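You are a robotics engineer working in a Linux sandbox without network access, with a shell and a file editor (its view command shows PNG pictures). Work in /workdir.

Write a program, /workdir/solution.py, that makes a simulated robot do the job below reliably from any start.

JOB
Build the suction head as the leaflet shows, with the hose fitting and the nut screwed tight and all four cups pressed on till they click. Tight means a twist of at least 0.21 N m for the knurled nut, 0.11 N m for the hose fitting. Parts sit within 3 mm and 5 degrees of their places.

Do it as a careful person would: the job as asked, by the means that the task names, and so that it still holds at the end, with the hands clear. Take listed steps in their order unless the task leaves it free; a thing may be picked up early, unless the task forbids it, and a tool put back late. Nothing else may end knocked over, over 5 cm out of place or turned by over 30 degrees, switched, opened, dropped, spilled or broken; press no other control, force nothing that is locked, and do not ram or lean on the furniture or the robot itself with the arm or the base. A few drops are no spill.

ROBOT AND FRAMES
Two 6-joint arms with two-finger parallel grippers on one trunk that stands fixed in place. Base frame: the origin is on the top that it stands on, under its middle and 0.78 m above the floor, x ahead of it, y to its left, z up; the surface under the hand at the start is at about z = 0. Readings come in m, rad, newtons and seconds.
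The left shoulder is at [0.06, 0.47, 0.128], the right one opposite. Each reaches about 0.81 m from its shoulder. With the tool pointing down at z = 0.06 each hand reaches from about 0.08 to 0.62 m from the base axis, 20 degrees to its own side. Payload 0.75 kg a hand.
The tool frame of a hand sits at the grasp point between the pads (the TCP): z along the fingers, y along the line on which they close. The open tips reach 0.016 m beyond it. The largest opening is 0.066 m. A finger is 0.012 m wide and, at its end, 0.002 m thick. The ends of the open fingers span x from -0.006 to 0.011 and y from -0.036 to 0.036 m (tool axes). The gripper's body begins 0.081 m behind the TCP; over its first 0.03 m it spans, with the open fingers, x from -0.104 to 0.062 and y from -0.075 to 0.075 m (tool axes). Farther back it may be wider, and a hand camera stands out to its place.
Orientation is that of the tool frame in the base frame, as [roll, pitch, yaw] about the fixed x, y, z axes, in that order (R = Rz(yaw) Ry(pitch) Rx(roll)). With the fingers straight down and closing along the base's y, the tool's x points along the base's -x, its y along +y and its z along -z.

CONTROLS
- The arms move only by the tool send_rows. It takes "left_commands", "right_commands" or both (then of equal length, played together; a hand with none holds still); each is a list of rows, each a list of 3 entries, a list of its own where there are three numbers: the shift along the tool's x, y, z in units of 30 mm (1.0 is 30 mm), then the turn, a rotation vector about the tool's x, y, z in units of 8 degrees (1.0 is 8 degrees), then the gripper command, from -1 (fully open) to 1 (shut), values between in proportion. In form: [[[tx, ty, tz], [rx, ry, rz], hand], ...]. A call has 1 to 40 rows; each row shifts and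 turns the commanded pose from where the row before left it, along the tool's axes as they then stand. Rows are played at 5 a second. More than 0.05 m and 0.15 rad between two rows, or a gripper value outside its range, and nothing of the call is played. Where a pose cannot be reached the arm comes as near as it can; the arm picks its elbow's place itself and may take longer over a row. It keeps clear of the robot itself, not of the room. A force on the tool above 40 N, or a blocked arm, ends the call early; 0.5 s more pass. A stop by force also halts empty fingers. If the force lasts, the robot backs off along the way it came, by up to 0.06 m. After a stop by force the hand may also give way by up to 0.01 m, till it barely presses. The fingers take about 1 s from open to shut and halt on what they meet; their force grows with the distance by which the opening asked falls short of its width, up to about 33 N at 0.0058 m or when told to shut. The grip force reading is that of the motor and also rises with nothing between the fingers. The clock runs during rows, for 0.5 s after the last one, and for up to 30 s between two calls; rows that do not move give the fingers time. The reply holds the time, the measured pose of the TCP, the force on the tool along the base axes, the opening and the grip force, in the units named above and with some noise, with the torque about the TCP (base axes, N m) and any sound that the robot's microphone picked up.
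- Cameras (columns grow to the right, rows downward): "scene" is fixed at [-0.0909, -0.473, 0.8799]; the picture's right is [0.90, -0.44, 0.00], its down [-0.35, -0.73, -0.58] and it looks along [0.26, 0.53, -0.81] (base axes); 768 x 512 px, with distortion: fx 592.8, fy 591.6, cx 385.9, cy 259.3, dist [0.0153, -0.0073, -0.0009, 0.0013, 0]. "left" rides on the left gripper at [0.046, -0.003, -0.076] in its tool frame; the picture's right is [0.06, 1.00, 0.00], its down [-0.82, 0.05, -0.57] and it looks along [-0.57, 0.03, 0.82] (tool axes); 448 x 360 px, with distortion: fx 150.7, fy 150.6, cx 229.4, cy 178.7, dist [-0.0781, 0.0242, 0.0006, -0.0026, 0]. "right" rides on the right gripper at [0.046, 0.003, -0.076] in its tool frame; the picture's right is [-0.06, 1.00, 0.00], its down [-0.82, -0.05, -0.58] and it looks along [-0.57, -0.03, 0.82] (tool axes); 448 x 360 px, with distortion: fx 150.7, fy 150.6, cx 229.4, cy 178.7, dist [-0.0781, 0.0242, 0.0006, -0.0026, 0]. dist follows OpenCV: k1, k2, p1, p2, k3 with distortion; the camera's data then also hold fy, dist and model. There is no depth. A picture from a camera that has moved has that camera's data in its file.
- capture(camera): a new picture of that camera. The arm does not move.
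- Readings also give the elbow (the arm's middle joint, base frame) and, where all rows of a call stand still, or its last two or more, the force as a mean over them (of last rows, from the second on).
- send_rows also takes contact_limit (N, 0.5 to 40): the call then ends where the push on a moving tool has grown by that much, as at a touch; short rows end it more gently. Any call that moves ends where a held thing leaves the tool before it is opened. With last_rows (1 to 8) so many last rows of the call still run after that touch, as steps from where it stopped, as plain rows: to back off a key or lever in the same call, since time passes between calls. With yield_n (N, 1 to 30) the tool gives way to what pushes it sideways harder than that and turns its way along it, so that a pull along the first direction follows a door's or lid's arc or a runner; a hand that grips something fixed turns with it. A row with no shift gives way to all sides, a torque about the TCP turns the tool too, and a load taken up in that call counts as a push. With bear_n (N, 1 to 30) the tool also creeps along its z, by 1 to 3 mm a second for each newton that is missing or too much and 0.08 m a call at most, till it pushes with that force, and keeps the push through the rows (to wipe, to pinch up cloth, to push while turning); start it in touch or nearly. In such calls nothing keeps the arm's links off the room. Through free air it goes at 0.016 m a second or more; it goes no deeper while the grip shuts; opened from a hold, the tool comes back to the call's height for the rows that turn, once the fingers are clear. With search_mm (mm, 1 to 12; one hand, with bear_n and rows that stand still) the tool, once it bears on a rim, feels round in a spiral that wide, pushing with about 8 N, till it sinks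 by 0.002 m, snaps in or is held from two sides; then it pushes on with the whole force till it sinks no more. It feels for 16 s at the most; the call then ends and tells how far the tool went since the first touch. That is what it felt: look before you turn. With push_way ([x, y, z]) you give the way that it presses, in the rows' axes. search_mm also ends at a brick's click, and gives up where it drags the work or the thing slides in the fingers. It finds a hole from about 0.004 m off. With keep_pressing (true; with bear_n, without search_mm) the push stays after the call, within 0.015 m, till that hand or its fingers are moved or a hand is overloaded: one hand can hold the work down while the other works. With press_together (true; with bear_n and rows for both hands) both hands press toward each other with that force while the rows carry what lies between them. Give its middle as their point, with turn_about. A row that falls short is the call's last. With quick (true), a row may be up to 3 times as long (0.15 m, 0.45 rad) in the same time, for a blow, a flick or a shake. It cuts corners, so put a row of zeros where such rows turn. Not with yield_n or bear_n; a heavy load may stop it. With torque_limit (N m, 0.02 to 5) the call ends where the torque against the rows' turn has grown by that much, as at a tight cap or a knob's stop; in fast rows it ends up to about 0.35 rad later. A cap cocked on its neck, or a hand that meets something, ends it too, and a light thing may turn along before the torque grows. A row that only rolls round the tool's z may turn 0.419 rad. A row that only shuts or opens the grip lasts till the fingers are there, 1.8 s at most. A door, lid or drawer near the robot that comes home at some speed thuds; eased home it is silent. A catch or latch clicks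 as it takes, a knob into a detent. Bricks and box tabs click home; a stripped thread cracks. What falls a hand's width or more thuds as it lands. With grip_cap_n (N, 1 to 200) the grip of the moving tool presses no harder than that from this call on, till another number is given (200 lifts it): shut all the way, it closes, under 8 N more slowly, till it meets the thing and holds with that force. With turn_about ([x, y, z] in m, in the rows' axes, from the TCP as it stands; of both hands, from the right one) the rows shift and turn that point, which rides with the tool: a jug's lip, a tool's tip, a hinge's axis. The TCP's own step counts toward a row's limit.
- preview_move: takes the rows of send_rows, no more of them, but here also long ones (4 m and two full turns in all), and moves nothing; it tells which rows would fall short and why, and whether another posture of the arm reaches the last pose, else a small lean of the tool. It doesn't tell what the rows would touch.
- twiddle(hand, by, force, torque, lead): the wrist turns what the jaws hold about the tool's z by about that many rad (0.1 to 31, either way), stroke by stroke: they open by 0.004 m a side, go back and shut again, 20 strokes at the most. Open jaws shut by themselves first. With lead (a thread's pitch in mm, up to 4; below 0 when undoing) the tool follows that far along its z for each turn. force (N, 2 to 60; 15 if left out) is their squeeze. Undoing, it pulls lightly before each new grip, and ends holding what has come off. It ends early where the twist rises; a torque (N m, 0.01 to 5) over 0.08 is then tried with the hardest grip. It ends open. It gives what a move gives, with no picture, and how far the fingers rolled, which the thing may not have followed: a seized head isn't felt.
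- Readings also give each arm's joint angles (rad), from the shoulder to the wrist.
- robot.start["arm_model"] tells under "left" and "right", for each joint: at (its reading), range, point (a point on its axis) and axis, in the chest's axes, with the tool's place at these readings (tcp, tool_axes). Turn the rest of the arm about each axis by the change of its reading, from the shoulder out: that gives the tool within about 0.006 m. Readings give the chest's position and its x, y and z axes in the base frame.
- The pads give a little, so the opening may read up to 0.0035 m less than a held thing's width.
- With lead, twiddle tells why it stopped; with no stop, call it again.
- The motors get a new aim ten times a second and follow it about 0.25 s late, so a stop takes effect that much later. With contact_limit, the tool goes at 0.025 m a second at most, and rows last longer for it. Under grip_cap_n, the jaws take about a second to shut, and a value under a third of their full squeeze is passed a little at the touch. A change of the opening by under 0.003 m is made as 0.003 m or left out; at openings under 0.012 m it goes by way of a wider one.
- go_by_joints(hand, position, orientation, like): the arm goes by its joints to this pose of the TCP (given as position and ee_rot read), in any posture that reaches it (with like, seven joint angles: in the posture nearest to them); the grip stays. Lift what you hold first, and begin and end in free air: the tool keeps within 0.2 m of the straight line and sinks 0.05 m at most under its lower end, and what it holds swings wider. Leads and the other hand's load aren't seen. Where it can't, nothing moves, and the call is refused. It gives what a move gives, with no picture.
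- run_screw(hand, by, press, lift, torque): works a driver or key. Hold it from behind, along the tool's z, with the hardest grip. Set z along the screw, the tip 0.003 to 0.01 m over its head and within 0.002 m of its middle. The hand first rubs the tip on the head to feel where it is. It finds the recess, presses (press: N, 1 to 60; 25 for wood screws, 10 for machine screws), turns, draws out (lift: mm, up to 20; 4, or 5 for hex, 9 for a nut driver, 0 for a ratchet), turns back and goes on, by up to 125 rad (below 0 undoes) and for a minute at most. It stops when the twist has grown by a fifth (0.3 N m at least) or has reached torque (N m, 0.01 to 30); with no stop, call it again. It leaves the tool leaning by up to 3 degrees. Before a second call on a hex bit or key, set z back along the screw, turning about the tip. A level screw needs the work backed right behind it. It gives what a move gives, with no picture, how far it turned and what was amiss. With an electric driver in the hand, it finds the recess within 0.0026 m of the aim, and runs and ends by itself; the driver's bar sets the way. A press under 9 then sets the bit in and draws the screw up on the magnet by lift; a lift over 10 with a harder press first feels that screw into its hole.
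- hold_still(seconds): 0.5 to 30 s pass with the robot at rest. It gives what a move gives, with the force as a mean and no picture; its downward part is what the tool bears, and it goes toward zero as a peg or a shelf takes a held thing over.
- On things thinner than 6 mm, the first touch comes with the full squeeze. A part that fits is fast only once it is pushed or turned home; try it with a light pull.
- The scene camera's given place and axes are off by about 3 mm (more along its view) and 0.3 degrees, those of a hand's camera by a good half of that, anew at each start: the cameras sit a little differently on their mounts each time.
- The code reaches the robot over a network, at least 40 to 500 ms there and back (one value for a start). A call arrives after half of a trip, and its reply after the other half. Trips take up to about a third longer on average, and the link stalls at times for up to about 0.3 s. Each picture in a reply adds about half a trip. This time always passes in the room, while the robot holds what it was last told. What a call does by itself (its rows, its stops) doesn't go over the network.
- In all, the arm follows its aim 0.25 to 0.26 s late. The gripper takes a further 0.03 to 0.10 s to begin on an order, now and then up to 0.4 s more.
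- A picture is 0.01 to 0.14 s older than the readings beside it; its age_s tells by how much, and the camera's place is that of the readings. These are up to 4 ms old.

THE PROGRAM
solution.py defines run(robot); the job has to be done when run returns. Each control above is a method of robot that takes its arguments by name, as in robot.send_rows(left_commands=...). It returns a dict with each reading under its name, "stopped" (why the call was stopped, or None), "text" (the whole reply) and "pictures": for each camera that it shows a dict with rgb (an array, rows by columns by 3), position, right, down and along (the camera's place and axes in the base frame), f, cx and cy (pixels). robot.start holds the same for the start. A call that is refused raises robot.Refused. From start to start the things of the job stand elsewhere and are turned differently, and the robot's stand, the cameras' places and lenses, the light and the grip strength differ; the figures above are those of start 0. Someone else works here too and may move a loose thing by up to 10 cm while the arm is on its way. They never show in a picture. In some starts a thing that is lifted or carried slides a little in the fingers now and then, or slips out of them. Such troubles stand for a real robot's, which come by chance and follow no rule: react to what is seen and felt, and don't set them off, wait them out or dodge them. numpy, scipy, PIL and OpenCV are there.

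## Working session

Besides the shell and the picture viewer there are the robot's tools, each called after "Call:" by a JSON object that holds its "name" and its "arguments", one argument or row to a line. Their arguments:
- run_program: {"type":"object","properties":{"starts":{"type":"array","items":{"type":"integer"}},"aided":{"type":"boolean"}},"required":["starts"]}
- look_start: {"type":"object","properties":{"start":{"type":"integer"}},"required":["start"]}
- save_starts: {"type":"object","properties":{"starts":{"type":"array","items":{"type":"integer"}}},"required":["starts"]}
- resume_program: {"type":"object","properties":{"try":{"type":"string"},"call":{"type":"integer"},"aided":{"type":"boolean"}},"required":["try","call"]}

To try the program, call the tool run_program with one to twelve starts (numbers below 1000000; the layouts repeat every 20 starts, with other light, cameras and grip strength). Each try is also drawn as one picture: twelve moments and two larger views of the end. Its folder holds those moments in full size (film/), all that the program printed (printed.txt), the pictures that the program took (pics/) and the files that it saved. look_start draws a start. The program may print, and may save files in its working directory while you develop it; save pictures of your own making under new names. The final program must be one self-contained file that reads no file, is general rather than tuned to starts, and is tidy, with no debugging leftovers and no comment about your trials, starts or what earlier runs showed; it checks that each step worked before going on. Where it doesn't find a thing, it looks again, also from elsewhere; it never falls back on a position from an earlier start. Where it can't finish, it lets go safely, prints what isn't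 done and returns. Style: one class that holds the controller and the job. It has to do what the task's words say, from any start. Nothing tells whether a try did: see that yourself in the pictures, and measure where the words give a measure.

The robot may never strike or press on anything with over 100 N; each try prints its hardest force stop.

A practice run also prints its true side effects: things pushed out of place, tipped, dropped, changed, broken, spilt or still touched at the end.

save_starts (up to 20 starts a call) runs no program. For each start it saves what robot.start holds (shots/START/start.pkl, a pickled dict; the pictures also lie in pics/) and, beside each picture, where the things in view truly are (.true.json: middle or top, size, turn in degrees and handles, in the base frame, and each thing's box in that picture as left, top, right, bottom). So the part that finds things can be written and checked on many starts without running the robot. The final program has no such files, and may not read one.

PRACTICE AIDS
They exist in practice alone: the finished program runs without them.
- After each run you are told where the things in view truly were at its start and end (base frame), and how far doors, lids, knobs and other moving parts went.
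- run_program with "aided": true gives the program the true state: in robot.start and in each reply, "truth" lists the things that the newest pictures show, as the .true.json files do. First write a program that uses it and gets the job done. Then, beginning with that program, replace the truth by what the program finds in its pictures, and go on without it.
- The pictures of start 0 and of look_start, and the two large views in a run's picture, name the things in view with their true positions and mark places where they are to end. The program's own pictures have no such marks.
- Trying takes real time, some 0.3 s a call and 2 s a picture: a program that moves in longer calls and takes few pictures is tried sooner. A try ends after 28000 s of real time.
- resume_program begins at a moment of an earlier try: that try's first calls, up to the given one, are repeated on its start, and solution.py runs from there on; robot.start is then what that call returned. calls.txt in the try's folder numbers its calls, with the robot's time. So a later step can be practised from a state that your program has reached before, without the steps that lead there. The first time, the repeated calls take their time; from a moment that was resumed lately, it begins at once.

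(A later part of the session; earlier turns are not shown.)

```bash
cd /workdir; cat src/d_move.py src/e_look.py
```

```text
    # ------------------------------------------------------------ moving

    def reading_for(self, arm, T):
        """The pose that the arm reads when its tool truly is at T."""
        goal = T
        for _ in range(3):
            q = inverse(arm, goal)
            if np.isnan(q).any():
                raise RuntimeError(f'a pose is out of reach of the {arm.name} arm')
            goal = moved(goal, step_to(T, self.true_tool(arm, q, goal)))
        return goal

    def command_for(self, arm, q, push=0.0):
        """The pose to command for the soft arm to come to rest at joint angles, pushing down with a force."""
        T, axes, points = forward(arm, q)
        torque = gravity(arm, q) + push * np.cross(axes, T[:3, 3] - points) @ EZ
        return forward(arm, q - SOFTNESS * torque)[0]

    def sync(self, arm):
        """Sets the commanded pose to where the arm is, after a call that left it unknown."""
        T = self.command_for(arm, arm.q)
        self.read(self.robot.go_by_joints(
            hand=arm.name, position=T[:3, 3].tolist(), orientation=Rotation.from_matrix(T[:3, :3]).as_euler('xyz').tolist(),
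            like=np.insert(arm.q * arm.signs, 2, 0).tolist()))
        arm.command, arm.synced = T, True

    def rebase(self, arm):
        arm.command, arm.synced = arm.base, False

    def send(self, arm, commands, **options):
        """Plays commanded poses as rows. Gives the last reply."""
        rows = []
        for goal in commands:
            step = step_to(goal, arm.command)
            rolls = norm(np.cross(step[:3], arm.command[:3, 2])) < 1e-8
            parts = 1 + int(max(norm(step[:3]) / (0.415 if rolls else 0.145), norm(step[3:]) / 0.048))
            for _ in range(parts):
                R = arm.command[:3, :3]
                rows.append([(step[3:] @ R / parts / 0.03).tolist(), (step[:3] @ R / parts / (8 * DEG)).round(7).tolist(),
                             float(np.clip(1 - 2 * arm.asked / OPEN, -1, 1))])
                arm.command = moved(arm.command, step / parts)
        for first in range(0, len(rows), 40):
            reply = self.read(self.robot.send_rows(**{arm.name + '_commands': rows[first:first + 40]}, **options))
            reply['cut'] = bool(reply['stopped']) or any('out of reach' in key for key in reply)
            if reply['cut'] or 'bear_n' in options:
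                self.rebase(arm)
                break
        if arm.held is not None and arm.gap < arm.held.how.gaps[0] - 2 * MM:
            thing, arm.held = arm.held, None
            self.lose(thing)
            raise RuntimeError(f'the {thing.kind} slipped out of the fingers')
        return reply

    def nudge(self, arm, step, rows=5, **options):
        """Turns and shifts the commanded pose evenly, along the base's axes."""
        start = arm.command
        return self.send(arm, [moved(start, step * min(k / rows, 1)) for k in range(1, rows + 2)], **options)

    def glide(self, arm, T, rows=5, **options):
        """Moves the tool straight to a true pose."""
        q = inverse(arm, self.reading_for(arm, T))
        return self.nudge(arm, step_to(moved(self.command_for(arm, q), arm.offset), arm.command), rows, **options)

    def push(self, arm, force, rows=5):
        """Pushes down with about that force on what the tool touches."""
        return self.nudge(arm, step_to(moved(self.command_for(arm, arm.q, force), arm.offset), arm.command), rows)

    def roll(self, arm, turn, pace, sink=0.0, **options):
        """Turns the tool about its own axis, by pace radians a row, after a step along that axis."""
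        angles = np.linspace(0, turn, 2 + int(abs(turn) / pace))
        return self.send(arm, [arm.command @ pose(rot(EZ * a), EZ * sink) for a in angles], **options)

    def approach(self, arm, goal, heights):
        """Comes down to heights (mm) over the pose that goal() gives; each stage makes up for the last one's error."""
        for height in heights:
            T = shifted(goal(), EZ * height * MM)
            reply = self.glide(arm, T)
            if reply['cut'] or reply[arm.name + '_force'][2] > 6 + FRICTION / norm((T[:3, 3] - arm.shoulder)[:2]):
                raise RuntimeError(f'the {arm.name} hand met something')
            self.correct(arm, step_to(T, self.where(arm)))
        return step_to(T, self.where(arm))

    @staticmethod
    def correct(arm, error):
        arm.offset = np.clip(arm.offset + 0.6 * error, -spread(2, 16), spread(2, 16))

    def ease(self, arm):
        """Takes back most of the command's lead, so that the hand doesn't creep on."""
        arm.offset = 0.4 * arm.offset
        self.push(arm, 0, 1)

    def shake(self, arm, T, force, radius):
        """Circles round a true pose while pushing down; that frees the joints and finds a hole."""
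        centre = moved(self.command_for(arm, inverse(arm, self.reading_for(arm, T)), force), arm.offset)
        radii = radius * np.minimum(np.sin(np.linspace(0, np.pi, 20)) * 3, 1)
        self.send(arm, [shifted(centre, r * rot(EZ * k * 0.75)[0]) for k, r in enumerate(radii)])

    def rise(self, arm, height):
        return self.nudge(arm, np.r_[0, 0, 0, EZ * (height + 8 * MM)], 5)

    def straight(self, arm, start, goal, pace):
        """Joint angles along the straight line between two read poses, pace metres apart."""
        step = step_to(goal, start)
        count = 1 + int(max(norm(step[3:]) / pace, norm(step[:3]) / 0.1))
        path = inverse(arm, np.array([moved(start, step * k / count) for k in range(1, count + 1)]))
        if np.isnan(path).any():
            raise RuntimeError(f'a path is out of reach of the {arm.name} arm')
        return list(path)

    def clearance(self, poses, points, ignore=(), radii=0.0):
        """For each pose, how far the points that ride on it stay from the table and from all things."""
        world = apply(poses, points)
        result = (world[..., 2] - radii).min(-1) if self.board not in ignore else np.ones(len(poses))
        for thing in self.things:
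            if thing not in ignore and (thing.parent is None or thing.parent.kind != 'arm'):
                T = self.where(thing)
                near = distance(thing.shape, apply(inv(T), poses[:, :3, 3]), 0) < norm(points).max() + 0.06
                if near.any():
                    gaps = distance(thing.shape, apply(inv(T), world[near]), 0.02 + np.max(radii)) - radii
                    result[near] = np.minimum(result[near], gaps.min(-1))
        return result

    def hand_clearance(self, poses, gap, ignore=()):
        points = hand_points(gap)
        wrist = np.outer([-165, -200], EZ) * MM
        radii = np.r_[np.where(points[:, 2] < -0.08, 3 * MM, 0), 0.04, 0.04]
        return self.clearance(poses, np.vstack([points, wrist]), ignore, radii)

    def comfort(self, arm, poses):
        """Joint angles of poses, and how far inside the arm's range they are, in radians."""
        q = inverse(arm, poses)
        margins = np.concatenate([q - arm.limits[:, 0], arm.limits[:, 1] - q, q[..., 4:5] - STRAIGHT_WRIST,
                                  q[..., 2:3] - arm.bend - 0.3], -1)
        return q, np.nan_to_num(margins.min(-1), nan=-1)

    def travel(self, arm, T):
        """Moves through free air to a true pose, by the joints, over and around what is in the way."""
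        if not arm.synced:
            self.sync(arm)
        arm.parked = False
        start, goal = arm.base, self.reading_for(arm, T)
        best = None
        for height, inward in ((0, 0), (0.08, 0), (0.12, 0), (0.16, 0.04), (0.2, 0.1), (0.24, 0.18)):
            ends = [shifted(E, EZ * max(0, height - E[2, 3]) + inward * unit((arm.shoulder - E[:3, 3]) * [1, 0.5, 0]))
                    for E in (start, goal)]
            try:
                path = [arm.q] + self.straight(arm, start, ends[0], 0.025)
                down = [inverse(arm, ends[1])] + self.straight(arm, ends[1], goal, 0.02)
            except RuntimeError:
                continue
            fine = np.linspace(path[-1], down[0], 200)
            poses = forward(arm, fine)[0]
            turn = norm(np.diff(poses[:, :3, :3], axis=0).reshape(-1, 9)) / np.sqrt(2)
            rows = np.r_[0, np.cumsum(np.maximum(norm(np.diff(poses[:, :3, 3], axis=0)) / 0.04, turn / 0.13))]
            middle = fine[np.searchsorted(rows, np.linspace(0, rows[-1], int(rows[-1]) + 2)[1:-1])]
            path = np.array(path + list(middle) + down)
            path = path[np.r_[abs(np.diff(path, axis=0)).max(1) > 1e-6, True]]
            dense = np.vstack([np.linspace(a, b, 3, endpoint=False) for a, b in zip(path, path[1:])] + [path[-1:]])
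            poses = forward(arm, dense)[0] @ inv(arm.base) @ self.where(arm)
            room = self.hand_clearance(poses, max(arm.gap, arm.asked))
            if arm.held is not None:
                load = apply(self.between(arm, arm.held), arm.held.shape.skin)
                room = np.minimum(room, self.clearance(poses, load))
            from_ends = np.minimum(*(norm(poses[:, :3, 3] - E[:3, 3]) for E in (poses[0], poses[-1])))
            merit = (room - np.minimum(0.018, min(room[0], room[-1]) - 0.003 + 0.3 * from_ends)).min()
            if best is None or merit > best[0]:
                best = merit, path
            if merit >= 0:
                break
        if best is None or best[0] < -0.01:
            raise RuntimeError(f'no free way for the {arm.name} arm')
        arm.offset = DESCENT
        if self.send(arm, [self.command_for(arm, q) for q in [*best[1][1:], best[1][-1]]])['cut']:
            raise RuntimeError(f'the {arm.name} arm was stopped on its way')

    def park(self, arm):
        if not arm.parked:
            self.travel(arm, pose(rot(-np.sign(arm.shoulder[1]) * 0.3 * EZ) @ DOWN, arm.shoulder + [0.2, 0, 0.11]))
            arm.parked = True

    def make_way(self, arm):
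        self.park(self.arms[arm is self.arms[0]])

    def set_jaws(self, arm, gap, **options):
        """Opens or shuts the fingers while the arm stands still. Gives the opening that they reach."""
        arm.asked = gap
        self.send(arm, [arm.command] * 2, **options)
        return arm.gap

    # ------------------------------------------------------------ looking

    def observe(self, camera, view=None):
        """Takes a picture and fits the large things to it, leaving out those that it doesn't show in their places."""
        view = view or self.snap(camera)
        arm = camera.parent
        if arm is not None and arm.held is None and camera.checks < 3:
            before = self.x.copy(), self.P
            (_, share), = self.fit(Record(**{**vars(view), 'clear': view.free, 'maps': {}}), [arm.fingers])
            if share > 0.7:
                camera.checks += 1
            else:
                self.x, self.P = before
        things = [thing for thing in self.slabs if not thing.lost]
        view.scores = dict.fromkeys(self.slabs, (0, 0.0))
        while things:
            before = self.x.copy(), self.P
            scores = self.fit(view, things)
            view.scores.update(zip(things, scores))
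            misfit = [(0.55 - share) * min(count, 60) for count, share in scores]
            if max(misfit) <= 0:
                break
            self.x, self.P = before
            things.pop(np.argmax(misfit))
        view.eye = self.between(self.board, camera)
        self.take_white(view)
        view.maps = {}
        self.note('   seen', *[f'{t.kind} {count}:{share:.2f}' for t, (count, share) in view.scores.items()])
        return view

    def check(self, arm, *things):
        """Takes a picture, and fails where it shows that one of the things is not where it should be."""
        view = self.observe(arm.camera)
        for thing in things:
            if thing in self.parts:
                size, share, _ = self.shown([view], thing, spread(1, 1.2))
                there = size < 60 or share > 0.15
            else:
                there = self.confirm(view, thing)
            if not there:
                if thing.seat is not None and not thing.fast:
                    thing.aim, thing.seat = thing.seat, None
                raise RuntimeError(f'the {thing.kind} is not where it was')
        return view

    def shown(self, views, part, sigma):
        """The length of a part's edges in pictures, the share of them that is seen, and the pose that fits."""
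        patches = self.patches(views, part.kind, self.colour_spot(part), [part])
        _, share, T = self.match(patches, part.shape, self.where(part), sigma, (1.5, 1, 0, 0))
        size = sum(self.evidence(patch, part.shape, T, T[None], 0)[1] for patch in patches)
        self.note('   shows', part.kind, round(size), round(share, 2), step_to(T, self.where(part))[3:] * 1000)
        return size, share, T

    def confirm(self, view, thing):
        """Whether a picture allows that a large thing is at its place, or near it."""
        count, share = view.scores[thing]
        if count < 30 or share > 0.5:
            return True
        before = self.x.copy(), self.P.copy()
        self.loosen(thing, spread([3, 3, 3], [6, 6, 3]) if thing.parent.kind == 'arm' else spread([0.5, 0.5, 3], [6, 6, 0.5]))
        (count, share), = self.fit(view, [thing])
        self.note('   refit', thing.kind, count, share)
        if share < 0.65:
            self.x, self.P = before
        return share >= 0.65

    def viewpoint(self, arm, point, side, ignore):
        """The best tool pose for a close look at a point; side sets the camera off to one side."""
        yaw, tilt, span = (a.ravel() for a in np.meshgrid(np.arange(-180, 180, 15) * DEG, np.arange(-10, 41, 10) * DEG,
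                                                           [0.125, 0.15, 0.18, 0.23]))
        poses = np.tile(np.eye(4), (len(yaw), 1, 1))
        R = poses[:, :3, :3] = turns(2, yaw) @ DOWN @ turns(1, -tilt)
        eyes = point - span[:, None] * (R @ unit(np.array([-0.1, side, 1])))
        poses[:, :3, 3] = eyes - R @ arm.camera.base[:3, 3]
        q, comfort = self.comfort(arm, poses)
        merit = np.minimum(comfort, 0.25) - 4 * span - 0.3 * abs(tilt) - 0.15 * abs(q - arm.q).max(1)
        for thing in self.things:
            if thing not in ignore:
                back = inv(self.where(thing))
                merit -= 0.5 * hides(thing.shape, apply(back, point), apply(back, eyes), 3 * MM)
        for k in np.argsort(-np.where(comfort > 0.1, merit, -9))[:150]:
            if comfort[k] > 0.1 and self.hand_clearance(poses[k:k + 1], OPEN)[0] > 0.015:
                return poses[k]
        raise RuntimeError('a place cannot be looked at')

    def nearest_arm(self, thing):
        return min(self.arms, key=lambda arm: norm(arm.shoulder - self.where(thing)[:3, 3]))

    def close_looks(self, arm, point, ignore):
        views = []
        self.make_way(arm)
        arm.asked = OPEN
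        for side in (-0.35, 0.35):
            self.travel(arm, self.viewpoint(arm, point, side, ignore))
            views.append(self.observe(arm.camera))
        return views

    def survey(self, attempt):
        """Pictures of the whole work area from all cameras; each attempt takes them from other places."""
        for arm in self.arms:
            arm.asked = OPEN
            self.park(arm)
        views = [self.overview()]
        middle = 0 if self.board.lost else self.where(self.board)[1, 3]
        for arm in self.arms:
            side = np.sign(arm.shoulder[1])
            for x, y, z, yaw, tilt in SURVEY:
                T = pose(rot(EZ * side * (yaw - 30 * (attempt % 3)) * DEG) @ DOWN @ rot(-EY * tilt * DEG),
                         [x, side * (y + 0.05 * (attempt % 2)) + middle, z + 0.015 * (attempt % 3)])
                if self.comfort(arm, T)[1] > 0.06 and self.hand_clearance(T[None], OPEN)[0] > 0.01:
                    self.travel(arm, T)
                    views.append(self.observe(arm.camera, self.seek_slabs(self.snap(arm.camera))))
            self.park(arm)
        return views

    def overview(self):
        return self.observe(self.scene, self.seek_slabs(self.snap(self.scene)))

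    def seek_slabs(self, view):
        """Searches a picture for the large things that are lost."""
        for thing, heights, sigma in ((self.board, [6], spread([0.05, 0.05, 1], [6, 6, 0.1])),
                                      (self.gasket, [17], spread([0.1, 0.1, 2], [6, 6, 0.2])),
                                      (self.plate, [22], spread([0.1, 0.1, 2], [6, 6, 0.2])),
                                      (self.block, [37], spread([3, 3, 2], [6, 6, 3]))):
            if thing.lost and (thing is self.board or not self.board.lost):
                if thing.misses and thing in (self.gasket, self.plate):
                    heights, sigma = np.array([6, 14, 30]) + thing.shape.high[2] / MM, spread([5, 5, 3], 6)
                merit = self.find_slab(view, thing, np.array(heights) * MM, sigma)
                self.note('seek', thing.kind, view.camera.name, merit, self.where(thing)[:3, 3] * 1000)
                if thing is not self.board:
                    self.loosen(thing, spread(0.3, 1.0))
        return view

    def search(self, views, kind):
        """Looks in pictures for the lost parts of a kind; places where they proved not to be come last."""
        lost = [part for part in self.parts if part.kind == kind and part.lost]
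        known = [t for t in self.things if t.kind in ('backdrop', 'trunk', 'foot') or t in self.parts and not t.lost]
        known += dict(nut=self.slabs[1:], fitting=[self.gasket]).get(kind, [])
        misses = [T[:3, 3] for part in lost for T in part.misses]
        found = []
        for point, strength in self.spots(views, kind, known)[:len(lost) + (1 if kind in ('stem', 'cup') else 4)] if lost else ():
            merit, share, T = self.fit_part(views, kind, point, lost)
            self.note('spot', kind, point * 1000, round(strength, 2), round(merit), round(share, 2), round(angle(T[:3, 2], EZ) / DEG))
            if share * strength ** 0.3 > 0.1:
                found.append((share * strength ** 0.3 * 0.3 ** sum(norm(T[:3, 3] - miss) < 0.015 for miss in misses), T))
        for _, T in sorted(found, key=lambda item: -item[0]):
            taken = [part for part in self.parts if not part.lost
                     and distance(part.shape, apply(inv(self.where(part)) @ T, SHAPES[kind].skin)).min() < -2 * MM]
            if lost and not taken:
                part = lost.pop()
                part.parent, part.base, part.lost = self.board, inv(self.where(self.board)) @ T, False

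    def colour_spot(self, part):
        form = part.shape.coloured
        return apply(self.where(part), (form.low + form.high) / 2)

    def inspect(self, thing):
        """Takes two close looks at a loose thing and corrects its pose. Tells whether it is there."""
        arm = self.nearest_arm(thing)
        if thing in self.slabs:
            self.loosen(thing, spread([0.3, 0.3, 1], [2, 2, 0.3]))
            views = self.close_looks(arm, self.where(thing)[:3, 3], [thing])
            return self.confirm(views[-1], thing) and max(view.scores[thing][0] for view in views) > 30
        views = self.close_looks(arm, self.colour_spot(thing), [thing])
        merit, share, T = self.fit_part(views, thing.kind, self.colour_spot(thing), [thing], self.where(thing))
        self.note('inspect', thing.kind, round(merit), round(share, 2), T[:3, 3] * 1000, step_to(T, self.where(thing))[3:] * 1000, round(angle(T[:3, 2], EZ) / DEG))
        thing.base = inv(self.where(thing.parent)) @ T
        return share > 0.24 - 0.03 * len(thing.misses)

    def locate(self, thing):
        """Makes sure of where a loose thing is; if it is not there, searches for it from more and more places."""
        for attempt in range(5):
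            if not thing.lost:
                if self.inspect(thing):
                    return
                self.lose(thing)
            views = self.survey(attempt)
            if thing in self.parts:
                self.search(views, thing.kind)
        raise RuntimeError(f'the {thing.kind} was not found')

    def note(self, *words):
        pass
```

```bash
cd /workdir; cat src/f_plan.py
```

```text
    # ------------------------------------------------------------ planning grasps

    def grips(self, thing, tilts):
        """Tool poses in a thing's frame, by tilt against its axis and by turn about it."""
        tilt, spin = np.meshgrid(tilts, np.arange(0, 360, 180 if thing in self.slabs else 10) * DEG, indexing='ij')
        poses = np.tile(np.eye(4), tilt.shape + (1, 1))
        R = poses[..., :3, :3] = turns(2, spin) @ DOWN @ turns(1, -tilt)
        poses[..., :3, 3] = thing.how.height * EZ - R @ (PAD if len(tilts) > 1 else PAD * EZ)
        if thing in self.slabs:
            poses[..., 0, 3] += (thing.shape.low[0] + thing.shape.high[0]) / 2
            poses[..., 2, 3] = thing.how.height - (R[..., 2, :] @ hand_points(0).T).min(-1)
        return poses

    def rate(self, arm, poses, gap, ignore, lift=0.0):
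        """The merit of tool poses for taking or leaving a thing; below -5 where they can't be used."""
        flat = poses.reshape(-1, 4, 4)
        up = pose(0 * DOWN, EZ) * [[1], [1], [1], [0]]
        q, comfort = self.comfort(arm, flat)
        comfort = np.minimum(comfort, self.comfort(arm, flat + 0.05 * up)[1])
        merit = np.full(len(flat), -9.0)
        good = np.flatnonzero((comfort > 0.06) & (flat[:, 2, 2] < -0.4))
        if len(good):
            good = good[self.hand_clearance(flat[good] + lift * up, gap, ignore) > 0.3 * MM]
        if len(good):
            room = np.min([self.hand_clearance(flat[good] + height * up, gap, ignore) for height in (0.006, 0.024)], 0)
            merit[good] = (np.minimum(room, 0.008) / 0.008 + 2 * np.minimum(comfort[good], 0.3) - 9 * (room < 1.5 * MM)
                           - 0.8 * (1 + flat[good, 2, 2]) - 0.04 * abs(q[good, 5]) - 0.05 * abs(q[good, 3]))
        return merit.reshape(poses.shape[:-2])

    def plan(self, thing, goals, tilts, arms=None):
        """The best way to take a thing and to set it at one of the goals with the same grip."""
        grips, flat = self.grips(thing, tilts), thing in self.slabs
        best = Record(merit=-4)
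        for arm in arms or self.arms:
            take = self.rate(arm, self.where(thing) @ grips, thing.how.opening, [thing], 3 * MM * flat)
            if thing is self.fitting:
                take -= 0.3 * (np.arange(36) % 6 != 3)
            rows = np.flatnonzero(take.max(1) > -5)
            for goal in goals if len(rows) else ():
                leave = self.rate(arm, goal @ grips[rows], thing.how.opening, [thing], 3 * MM * flat)
                if flat:
                    leave = np.maximum(leave, leave[:, ::-1]) if thing is not self.block else leave
                    merit = (take[rows] + leave).max(1) - 2 * abs(tilts[rows])
                else:
                    merit = take[rows].max(1) + leave.max(1) - 0.5 * abs(tilts[rows])
                k = merit.argmax()
                if merit[k] > best.merit:
                    best = Record(merit=merit[k], arm=arm, tilt=tilts[rows[k]], goal=goal, grips=grips[rows[k]],
                                  take=take[rows[k]], leave=leave[k])
        if best.merit <= -4:
            return None
        if thing is self.block:
            best.grip = best.grips[(best.take + best.leave).argmax()]
        else:
            best.grip = best.grips[best.take.argmax()]
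            leave = self.rate(best.arm, best.goal @ best.grips, thing.how.opening, [thing], 3 * MM * flat)
            best.goal = best.goal @ best.grips[leave.argmax()] @ inv(best.grip)
        return best

    def free_spots(self, part, near, avoid=()):
        """Upright poses on the board with room round them, the nearest to a point first."""
        xs, ys = np.meshgrid(np.arange(-0.105, 0.11, 0.015), np.arange(-0.3, 0.31, 0.015))
        poses = np.array([self.where(self.board) @ pose(p=[x, y, self.board_top]) for x, y in zip(xs.ravel(), ys.ravel())])
        points = np.vstack([ring(0, 0, z, r, 12)[:, :3] for z, r in ((7, 14), (7, 28), (18, 28))])
        poses = poses[self.clearance(poses, points, [part]) > 5 * MM]
        for T in avoid:
            poses = poses[distance(self.block.shape, apply(inv(T), poses[:, :3, 3]), 0.1) > 0.04]
        chosen = []
        for T in poses[np.argsort(norm(poses[:, :3, 3] - near))]:
            if all(norm(T[:3, 3] - other[:3, 3]) > 0.04 for other in chosen):
                chosen.append(T)
        return chosen

    def roll_range(self, arm, part):
        """The lowest and highest angle of the last joint to which the open hand can roll without touching anything."""
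        angles = np.arange(-2.7, 2.71, 0.1)
        poses = np.array([shifted(self.where(arm), -EZ * 2 * MM) @ pose(rot(EZ * (a - arm.q[5]))) for a in angles])
        blocked = angles[self.hand_clearance(poses, part.how.opening, [part, self.block, self.plate]) < 5 * MM]
        return max(blocked[blocked < arm.q[5]] + 0.1, default=-2.7), min(blocked[blocked > arm.q[5]] - 0.1, default=2.7)

    # ------------------------------------------------------------ taking and leaving

    def reach_round(self, arm, thing, grip):
        """Brings the open fingers down round a thing, making sure on the way that it is still there."""
        def goal():
            return self.where(thing) @ grip

        self.make_way(arm)
        arm.asked = thing.how.opening
        self.travel(arm, shifted(goal(), EZ * 0.04))
        self.check(arm, thing)
        self.approach(arm, goal, (24, 14))
        self.check(arm, thing)
        error = self.approach(arm, goal, (7, 3, 0))
        self.note('reach', thing.kind, arm.name, 'error', error * 1000)
        self.ease(arm)

    def shut(self, arm, thing):
        gap = self.set_jaws(arm, 0, grip_cap_n=thing.how.squeeze)
        if not thing.how.gaps[0] < gap < thing.how.gaps[1]:
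            raise RuntimeError(f'the {thing.kind} is not in the fingers ({gap})')

    def take(self, arm, thing, grip):
        self.reach_round(arm, thing, grip)
        self.shut(arm, thing)
        thing.home = self.where(thing)
        self.hand_over(thing, arm)
        arm.held, T = thing, thing.base
        centre = apply(T, thing.how.height * EZ)
        turn = swing(T[:3, 1], T[:3, 1] * EY) if thing in self.slabs else swing(T[:3, 2], T[:3, 2] * [1, 0, 1])
        thing.base = pose(turn, centre * [1, 0, 1]) @ shifted(T, -centre)
        self.note('take', thing.kind, 'gap', arm.gap, 'centred by', centre[1] * 1000)
        self.view_load(arm)
        self.rise(arm, 0.04)

    def view_load(self, arm, *others):
        """Looks how the held thing lies in the fingers."""
        thing = arm.held
        if thing in self.slabs:
            self.loosen(thing, spread([0.3, 1.5, 0.3], [1.5, 0.2, 1.5]))
            view = self.check(arm, thing, *others)
            T = self.between(arm, thing)
            self.note('   load', thing.kind, T[:3, 3] * 1000, T[:2, 2] / DEG)
            return view
        view = self.check(arm, *others)
        R, T = self.where(arm)[:3, :3], self.where(thing)
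        root = np.kron(np.eye(2), R) * spread([0, 4, 0], [2.5, 0.3, 2.5])
        patches = self.patches([view], thing.kind, self.colour_spot(thing), [thing])
        _, share, found = self.match(patches, thing.shape, T, root, (2, 1.5, 1, 0, 0, 0))
        step = step_to(found, T)
        self.note('   load', thing.kind, round(share, 2), 'turn %.1f' % (step[:3] @ R[:, 1] / DEG), step[3:] @ R * 1000)
        return view

    def line_up(self, arm, base, seat, entry):
        """Brings the held thing to just above a pose in another thing's frame. Gives what yields the tool's goal."""
        def goal():
            return self.where(base) @ seat @ inv(self.between(arm, arm.held))

        over = shifted(goal(), EZ * (entry + 0.022))
        if arm.held in self.slabs and base is self.block:
            side = self.where(base)[:3, 1] * np.sign(self.where(base)[:3, 1] @ (arm.shoulder - over[:3, 3]))
            self.travel(arm, shifted(over, 0.045 * side))
            self.view_load(arm, base, *[stem for stem in self.stems if stem.seat is not None])
        self.travel(arm, over)
        self.view_load(arm, base)
        self.approach(arm, goal, entry / MM + np.array([14, 8]))
        self.view_load(arm, base)
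        miss = self.approach(arm, goal, entry / MM + np.array([4.5, 2]))
        self.note('line up', arm.held.kind, miss[:3] / DEG, miss[3:] * 1000)
        return goal

    def sink(self, arm, goal, depth, entry):
        """Lowers the held thing to a height over its goal, shaking it where it sticks. Gives the way that is left."""
        def height():
            return (self.where(arm) - goal())[2, 3]

        stuck = 0
        while height() > depth + MM and stuck < (4 if height() > depth + 3.5 * MM else 1):
            before = height()
            if not stuck:
                self.glide(arm, shifted(goal(), EZ * max(before - 6 * MM, depth - 2 * MM)))
            if before - height() < 2 * MM and height() > depth + MM:
                on_rim = height() > entry - 3 * MM
                self.shake(arm, shifted(goal(), EZ * height()), min(3 + 2 * stuck, 7), (3 + (0.4 + on_rim) * stuck) * MM)
                if height() > entry - 3 * MM:
                    self.correct(arm, step_to(goal(), self.where(arm)) * [1, 1, 1, 1, 1, 0])
                self.note('shake', stuck, 'from', before * 1000, 'to', height() * 1000, self.between(self.block, arm.held)[:3, 3] * 1000)
            stuck = 0 if before - height() > 1.5 * MM else stuck + 1
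        self.note('sunk', arm.held.kind, height() * 1000, depth * 1000)
        return height() - depth

    def release(self, arm, parent):
        thing = arm.held
        self.ease(arm)
        self.hand_over(thing, parent)
        arm.held = None
        self.set_jaws(arm, thing.how.opening)
        self.rise(arm, 0.04)

    def set_down(self, arm, T):
        """Sets the held thing down on the board."""
        goal = self.line_up(arm, self.board, inv(self.where(self.board)) @ T, 0)
        self.glide(arm, shifted(goal(), -EZ * 2 * MM))
        thing = arm.held
        self.release(arm, self.board)
        if thing in self.slabs:
            self.loosen(thing, spread(1, 2))

    def move(self, thing, goals, tilts=TILTS):
        """Takes a thing to the first of some places on the board that it can be taken to. Tells whether it could."""
        for first in range(0, len(goals), 4):
            way = self.plan(thing, goals[first:first + 4], tilts)
            if way:
                self.note('move', thing.kind, way.arm.name, way.merit, way.tilt / DEG, way.goal[:3, 3] * 1000)
                self.take(way.arm, thing, way.grip)
                self.set_down(way.arm, way.goal)
                return True
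        return False

    def stand_up(self, part, near, avoid=()):
        """Stands a part upright at a free place; one that is upside down is first laid on its side."""
        spots = self.free_spots(part, near, avoid)[:16]
        if not self.move(part, spots):
            lying = [self.dropped(part.shape, T @ pose(rot(EZ * yaw * DEG) @ rot(EY * 90 * DEG)), [part])
                     for T in spots[:3] for yaw in range(0, 360, 45)]
            if not self.move(part, lying):
                raise RuntimeError(f'the {part.kind} cannot be taken')
```

```bash
cd /workdir; cat src/g_job.py
```

```text
    # ------------------------------------------------------------ the steps of the leaflet

    def block_suits(self, T):
        """Whether the block would lie level and firm at a pose, with both arms able to work on it."""
        corners = apply(inv(self.where(self.board)) @ T, np.array([(x, y, 0) for x in (-95, 130) for y in (-18, 18)]) * MM)
        return (angle(T[:3, 2], EZ) < 1.5 * DEG and (abs(corners[:, :2]) < self.board.shape.high[:2]).all()
                and all(self.plan(thing, [T @ pose(p=EZ * thing.how.seat)], TILTS[8:17]) for thing in (self.gasket, self.plate)))

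    def block_places(self):
        """Poses for the block on the board, the best first, each with the loose parts that are in its way."""
        B = self.where(self.board)
        poses = np.array([B @ pose(rot(EZ * yaw * DEG), [x, y - B[1, 3], self.board_top - self.block.shape.low[2]])
                          for x in np.arange(-0.095, 0.011, 0.015) for y in np.arange(-0.1, 0.07, 0.015)
                          for yaw in (-100, -90, -80, 80, 90, 100)])
        poses = poses[self.clearance(poses, self.block.shape.skin + 10 * MM * EZ, self.parts + [self.block]) > 7 * MM]
        places = []
        for T in poses:
            in_way = [part for part in self.parts if not part.lost and part.seat is None
                      and distance(self.block.shape, apply(inv(T) @ self.where(part), part.shape.skin), 0.1).min() < 0.012]
            reach = max(norm((T[:3, 3] - arm.shoulder)[:2]) for arm in self.arms)
            places.append((reach + 0.07 * len(in_way) + 0.02 * T[1, 0] + 0.1 * abs(T[0, 0]) + 2 * max(0, 0.2 - T[0, 3]), T, in_way))
        return [place[1:] for place in sorted(places, key=lambda place: place[0])]

    def settle_block(self):
        """Moves the block to a level place between the arms, unless it lies at one."""
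        for _ in range(3):
            self.locate(self.block)
            self.note('block at', self.where(self.block)[:3, 3] * 1000, self.where(self.block)[:2, 2] / DEG)
            self.block_ready = self.block_suits(self.where(self.block))
            if self.block_ready:
                return
            for T, in_way in self.block_places()[:40]:
                if self.plan(self.block, [T], TILTS[8:17]) and self.block_suits(T):
                    for part in in_way:
                        self.locate(part)
                        self.stand_up(part, self.where(part)[:3, 3], [T])
                    self.move(self.block, [T], TILTS[8:17])
                    break
        raise RuntimeError('the block has no good place')

    def fetch(self, thing, x):
        """Takes a thing in a grip with which it can be put on the block at x. Gives the arm and the thing's seat."""
        threaded = thing in (self.fitting, self.nut)
        tilts = np.zeros(1) if threaded else TILTS[8:17] if thing in self.slabs else TILTS
        for _ in range(4):
            self.locate(thing)
            seat = self.where(self.block) @ pose(p=[x * MM, 0, thing.how.seat])
            upright = angle(self.where(thing)[:3, 2], EZ) < 8 * DEG
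            way = self.plan(thing, [seat], tilts) if upright or thing.kind not in ('fitting', 'nut', 'cup') else None
            if way:
                self.note('fetch', thing.kind, way.arm.name, way.merit, way.tilt / DEG)
                seat = inv(self.where(self.block)) @ way.goal
                self.take(way.arm, thing, way.grip)
                return way.arm, seat
            if thing in self.slabs:
                break
            self.stand_up(thing, seat[:3, 3] if upright else (seat + self.where(thing))[:3, 3] / 2)
        raise RuntimeError(f'the {thing.kind} cannot be brought to its place')

    def mount(self, thing, x):
        """Puts a thing in its place on the block; one with a thread is only started on it."""
        arm, seat = self.fetch(thing, x)
        how, thing.aim, thing.turned = thing.how, seat, 0.0
        for _ in range(3):
            goal = self.line_up(arm, self.block, seat, how.entry)
            depth = how.start
            if thing is self.gasket:
                depth = max(0, FINGERTIP[2] - self.between(arm, thing)[2, 3])
            left = self.sink(arm, goal, depth, how.entry)
            if left < how.slack:
                break
            self.note('RETRY', thing.kind, left * 1000)
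            self.rise(arm, how.entry - depth - left + 0.02)
            self.shaken(2)
        else:
            raise RuntimeError(f'the {thing.kind} does not go on')
        if how.pitch:
            start = arm.q[5]
            self.roll(arm, min(self.roll_range(arm, thing)[1] - start, 2.5), 0.2, MM, torque_limit=0.1)
            thing.turned = arm.q[5] - start
        self.release(arm, self.block)
        self.shaken(1)
        if thing in self.slabs:
            self.loosen(thing, spread(1, 2))
        else:
            turn = thing.base[:3, :3]
            thing.base = pose(swing(turn[:, 2], EZ) @ turn, seat[:3, 3] + depth * EZ)
        self.check(arm, thing)
        if thing in self.slabs and not self.is_down(thing):
            raise RuntimeError(f'the {thing.kind} is not down')
        thing.aim, thing.seat = None, seat

    def is_down(self, slab):
        T = self.between(self.block, slab)
        error = T[:3, 3] - slab.how.seat * EZ
        self.note('mounted', slab.kind, T[:2, 2] / DEG, T[1, 0] / DEG, error * 1000)
        return norm(error[:2]) < 3 * MM and abs(error[2]) < 2.5 * MM and max(abs(T[1:3, 0])) < 2 * DEG

    def make_sure(self, thing):
        """Looks closely whether a thing sits at the place to which it was brought."""
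        if thing in self.slabs:
            self.put(thing, self.block, thing.aim, spread(1.5, 2.5))
            there = self.inspect(thing)
            sits = there and self.is_down(thing)
        else:
            height = max(0, thing.how.start - thing.turned * thing.how.pitch / (2 * np.pi))
            thing.parent, thing.base, thing.lost = self.block, shifted(thing.aim, height * EZ), False
            views = self.close_looks(self.nearest_arm(thing), self.colour_spot(thing), [thing])
            sits = there = self.shown(views, thing, spread([1, 1, 20], [1, 1, 1.5]))[1] > 0.24
        self.note('make sure', thing.kind, there, sits)
        thing.aim, thing.seat = None, thing.aim if sits else None
        if not there:
            self.lose(thing)

    def shaken(self, amount):
        """The block and the board may have shifted a little."""
        self.loosen(self.block, amount * spread([0, 0, 0.6], [1.2, 1.2, 0]))
        self.loosen(self.board, amount * spread([0, 0, 0.05], [0.3, 0.3, 0]))

    def tighten(self, part):
        """Runs a started part down its thread, stroke by stroke, and tightens it slowly with the block held down."""
        way = self.plan(part, [self.where(part)], np.zeros(1))
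        if way is None:
            raise RuntimeError(f'the {part.kind} cannot be reached')
        arm, how, seated, stops = way.arm, part.how, False, 0
        lead = how.pitch / (2 * np.pi)
        self.reach_round(arm, part, shifted(way.grip, 1.5 * MM * EZ))
        lowest = self.where(arm)[2, 3] - (part.base - part.seat)[2, 3]
        low, high = self.roll_range(arm, part)
        while stops < (1 if part.turned * lead > 0.85 * how.start else 3):
            if part.turned * lead > 2 * how.start:
                part.seat = None
                raise RuntimeError(f'the {part.kind} is not on its thread')
            self.roll(arm, -((arm.q[5] - low) // (60 * DEG)) * 60 * DEG, 0.41)
            self.shut(arm, part)
            start, room = arm.q[5], high - arm.q[5]
            if seated:
                self.push(arm, 12)
                reply = self.roll(arm, min(room, 0.95), 0.025, torque_limit=how.twist)
            else:
                sink = np.clip(self.where(arm)[2, 3] - lowest, 0, room * lead)
                reply = self.roll(arm, room, 0.14, sink, torque_limit=0.07)
            stopped, twist = 'torque grew' in (reply['stopped'] or ''), -arm.base[:3, 2] @ reply[arm.name + '_ft_torque']
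            part.turned += max(arm.q[5] - start, 0.1)
            part.base = shifted(part.base, -EZ * min((arm.q[5] - start) * lead, (part.base - part.seat)[2, 3]))
            self.note('stroke', seated, stopped, 'turned %.2f total %.2f twist %.2f' % (arm.q[5] - start, part.turned, twist), 'gap', arm.gap, self.between(self.block, arm)[:3, 3] * 1000)
            if seated and not reply['cut']:
                self.push(arm, 0, 2)
            self.set_jaws(arm, arm.gap + 12 * MM)
            stops = stops + 1 if seated and stopped else 0
            seated = stopped or seated and abs(twist) > 0.15
        part.fast = True
        turn = self.between(self.block, arm)[:3, :3] @ way.grip[:3, :3].T
        part.base = pose(swing(turn[:, 2], EZ) @ turn, part.seat[:3, 3])
        self.rise(arm, 0.04)
        self.shaken(4)
        self.check(arm, self.block)

    def press(self, cup):
        """Presses a cup on with the shut fingers, harder and harder till it clicks."""
        top = pose(p=cup.shape.high[2] * EZ) @ np.array([pose(rot(EZ * a * DEG) @ DOWN) for a in range(0, 360, 30)]) @ pose(p=-FINGERTIP)
        merits = [self.rate(arm, self.where(cup) @ top, 0, [cup]) for arm in self.arms]
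        side, spin = np.unravel_index(np.argmax(merits), np.shape(merits))
        arm = self.arms[side]
        self.make_way(arm)
        arm.asked = 30 * MM
        self.travel(arm, shifted(self.where(cup) @ top[spin], EZ * 0.03))
        self.check(arm, self.block, cup)
        arm.asked = 0
        self.approach(arm, lambda: self.where(cup) @ top[spin], (18, 10, 5, 2))
        self.glide(arm, shifted(self.where(cup) @ top[spin], -EZ * 3 * MM))
        for force in range(14, 50, 5):
            self.sounds.clear()
            reply = self.push(arm, force, 3)
            self.note('press', force, reply[arm.name + '_force'], self.between(self.block, arm)[:3, 3] * 1000)
            if reply['cut'] or any('snap' in sound for sound in self.sounds):
                break
        cup.fast = any('snap' in sound for sound in self.sounds)
        self.push(arm, 0, 2)
        self.rise(arm, 0.03)
        self.shaken(1)
        if not cup.fast:
            raise RuntimeError('the cup does not click')

    def mount_next(self, parts, side):
        """Mounts the loose part that lies farthest to one side on the free place farthest to that side."""
        def turn(part):
            _, y, z = self.where(part)[:3, 3]
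            return side * y + 2 * (z > 0.03) - 9 * part.lost

        free = [x for x in BORES if all(part.seat is None or abs(part.seat[0, 3] / MM - x) > 9 for part in parts)]
        self.mount(max((part for part in parts if part.seat is None), key=turn),
                   max(free, key=lambda x: side * x * self.where(self.block)[1, 0]))

    def press_next(self):
        self.press(min((cup for cup in self.cups if not cup.fast), key=lambda cup: self.where(cup)[1, 3]))

    def find_all(self, attempts=3):
        """Searches for all that is lost, from more places while something is missing."""
        for attempt in range(attempts):
            if any(thing.lost for thing in self.slabs + self.parts):
                views = self.survey(attempt)
                for kind in () if self.board.lost or self.block.lost else ('stem', 'cup', 'nut', 'fitting'):
                    self.search(views, kind)
        self.surveyed = not any(thing.lost for thing in self.slabs)
        if not self.surveyed:
            raise RuntimeError('the board and the large parts were not all found')

    def draw_back(self):
        """Puts down what a hand holds, lets go, and draws the hands back."""
        for arm in self.arms:
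            if arm.held is not None:
                self.put_back(arm)
            if not arm.parked:
                self.set_jaws(arm, min(max(arm.gap + 12 * MM, arm.asked), OPEN))
                if self.where(arm)[2, 3] < 0.16:
                    self.rise(arm, 0.05)
                self.park(arm)

    def put_back(self, arm):
        """Sets the held thing down where it was taken or, failing that, on what is under it."""
        thing = arm.held
        try:
            self.rise(arm, max(0.01, 0.12 - self.where(arm)[2, 3]))
            self.set_down(arm, thing.home)
            thing.aim = None
        except (RuntimeError, self.robot.Refused):
            if arm.held is not None:
                self.nudge(arm, np.r_[0, 0, 0, -EZ * self.where(arm)[2, 3]], 30, contact_limit=12)
                self.release(arm, self.board)
                self.lose(thing)

    def recover(self):
        """After a trouble: frees the hands, and makes sure again of where things are."""
        self.draw_back()
        self.shaken(4)
        view = self.overview()
        if not self.block.lost and not self.confirm(view, self.block) and not self.inspect(self.block):
            self.lose(self.block)
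        if self.block.lost and self.surveyed:
            self.locate(self.block)
        for thing in self.things:
            if thing.aim is not None:
                self.make_sure(thing)
        self.find_all(1)

    def steps_left(self):
        """The steps of the leaflet that are not done, in their order."""
        def loose(*things):
            return any(thing.seat is None for thing in things)

        steps = ((not self.surveyed, 'find the parts', self.find_all),
                 (not self.block_ready, 'lay the block ready', self.settle_block),
                 (loose(self.fitting), 'put in the hose fitting', lambda: self.mount(self.fitting, PORT)),
                 (not self.fitting.fast, 'tighten the hose fitting', lambda: self.tighten(self.fitting)),
                 (loose(self.gasket), 'lay on the gasket', lambda: self.mount(self.gasket, 0)),
                 (loose(*self.stems), 'put in the stems', lambda: self.mount_next(self.stems, -1)),
                 (loose(self.plate), 'lay on the clamp plate', lambda: self.mount(self.plate, 0)),
                 (loose(self.nut), 'put on the nut', lambda: self.mount(self.nut, 0)),
                 (not self.nut.fast, 'tighten the nut', lambda: self.tighten(self.nut)),
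                 (loose(*self.cups), 'put on the cups', lambda: self.mount_next(self.cups, 1)),
                 (not all(cup.fast for cup in self.cups), 'press on the cups', self.press_next))
        return [(name, step) for left, name, step in steps if left]

    def attempt(self, *actions):
        """Runs actions. Gives what went wrong, or None."""
        try:
            for action in actions:
                action()
        except (RuntimeError, self.robot.Refused) as trouble:
            self.note('TROUBLE', trouble)
            return str(trouble)
        return None

    def run(self):
        trouble, failures = None, []
        while self.steps_left() and len(failures) < 40:
            name, step = self.steps_left()[0]
            if failures.count(name) > 12:
                break
            self.mark('recover' if trouble else name)
            trouble = self.attempt(self.recover if trouble else step)
            failures += [name] * bool(trouble)
        for _ in range(3):
            if self.attempt(self.draw_back) is None:
                break
        if self.steps_left():
            print(f'Not done: {", ".join(name for name, _ in self.steps_left())}. Last trouble: {trouble}.')
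        else:
            print('The suction head is built.')
```

```bash
cd /workdir; cat tr.py lg.py c3.py p1.py; python3 tr.py 030 | cut -c1-220 | head -70
```

```text
import sys,glob,re
for d in sorted(glob.glob(f'/workdir/runs/{sys.argv[1]}_start*')):
    out=[];step=''
    for l in open(d+'/log.txt'):
        m=re.match(r'\[(\d+) \d+s\] +(.*)',l)
        if not m: continue
        n,t=m.groups()
        if t.startswith('STEP') and 'recover' not in t: step=t[5:].split(' cpu')[0]
        if re.match('TROUBLE|RETRY|CRASH|REFUSED',t) or 'crack' in t or 'thud' in t:
            t=t.replace('TROUBLE ','').replace('send_rows ','')[:60]
            if out and out[-1][1]==(step,t): out[-1][2]+=1
            else: out.append([n,(step,t),1])
    print(d.split('/')[-1],'; '.join(f'{n} [{a.split()[-1]}] {b}'+(f' x{c}' if c>1 else '') for n,(a,b),c in out[:14]))
import sys,re
run,a,b=sys.argv[1],int(sys.argv[2]),int(sys.argv[3]); pat=sys.argv[4] if len(sys.argv)>4 else ''
n=0
for l in open(f'/workdir/runs/{run}/log.txt'):
    m=re.match(r'\[(\d+) ',l)
    if m: k=int(m.group(1))
    if a<=k<=b and (re.search(pat,l) if pat else 'seen' not in l):
        n+=1
        if n<=90: print(l.rstrip()[:150])
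import sys,pickle,numpy as np
np.set_printoptions(precision=1,suppress=True,linewidth=200)
run,a,b=sys.argv[1],int(sys.argv[2]),int(sys.argv[3])
start,calls=pickle.load(open(f'runs/{run}/calls.pkl','rb'))
for n,k,kw,r in calls:
    if a<=n<=b:
        arm=[x for x in('left','right') if x+'_commands' in kw or kw.get('hand')==x or kw.get('camera')==x]
        if k=='capture' or not arm: print(n,k,kw); continue
        h=arm[0]; rows=kw.get(h+'_commands')
        s=np.sum([x[0] for x in rows],0)*30 if rows else ''
        print(n,k,h,len(rows or ()),s,{x:y for x,y in kw.items() if 'commands' not in x and k=='send_rows'} or '','pos',np.array(r[h+'_position'])*1000,'rot',np.degrees(r[h+'_ee_rot']),'F',np.array(r[h+'_force']),'gap',r[h+'_finger_gap'],(r['stopped'] or '')[:50],r.get('heard',''))
import sys,numpy as np,job,wrap
from job import *
np.set_printoptions(precision=2,suppress=True,linewidth=200)
def load(run,n):
    J=wrap.restore(f'runs/{run}/st/step{n:03d}.pkl',job); return J
if __name__=='__main__':
  for run,n,kind,near in (('030_start62',271,'stem',(.122,-.158)),('030_start64',234,'stem',(.122,.171)),('030_start70',200,'stem',(.124,.124)),('030_start69',68,'fitting',(.36,-.15))):
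    J=load(run,n); p=min((p for p in J.parts if p.kind==kind),key=lambda p:norm(J.where(p)[:2,3]-near)); T=J.where(p)
    print(run,T[:3,3],'axis',T[:3,2]); 
    if run[-2:]=='62': print(J.arms[0].limits)
    G=T@J.grips(p,np.arange(-120,121,10)*DEG)
    for arm in J.arms:
        f=G.reshape(-1,4,4); q,c=J.comfort(arm,f); cl=J.hand_clearance(f,p.how.opening,[p]); r=J.rate(arm,G,p.how.opening,[p])
        dn=f[:,2,2]<-.4
        print(arm.name,'comfort',(dn&(c>.06)).sum(),'clear',(dn&(cl>.0003)).sum(),'both',(dn&(c>.06)&(cl>.0003)).sum(),'best by tilt',{int(t):round(v,1) for t,v in zip(np.arange(-120,121,10),r.max(1)) if v>-5})
030_start60 
030_start61 144 [gasket] the gasket slipped out of the fingers; 606 [cups] the right hand met something x13
030_start62 180 [stems] no free way for the right arm x3; 270 [stems] the stem cannot be taken x4; 322 [stems] no free way for the right arm x2; 378 [stems] the stem cannot be taken x4
030_start63 
030_start64 233 [stems] the stem cannot be taken; 255 [stems] no free way for the left arm; 277 [stems] the stem cannot be taken x3; 319 [stems] no free way for the left arm x6; 523 [stems] the stem slipped out of the fi
030_start65 
030_start66 311 [plate] the plate slipped out of the fingers; 350 [plate] the plate cannot be brought to its place x12
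030_start67 75 [ready] the right arm was stopped on its way x13
030_start68 
030_start69 67 [fitting] the fitting cannot be taken x13
030_start70 199 [stems] the stem cannot be taken x13
030_start71 42 [fitting] the right hand met something x2; 67 [fitting] the fitting cannot be taken; 80 [fitting] the right hand met something x10
```

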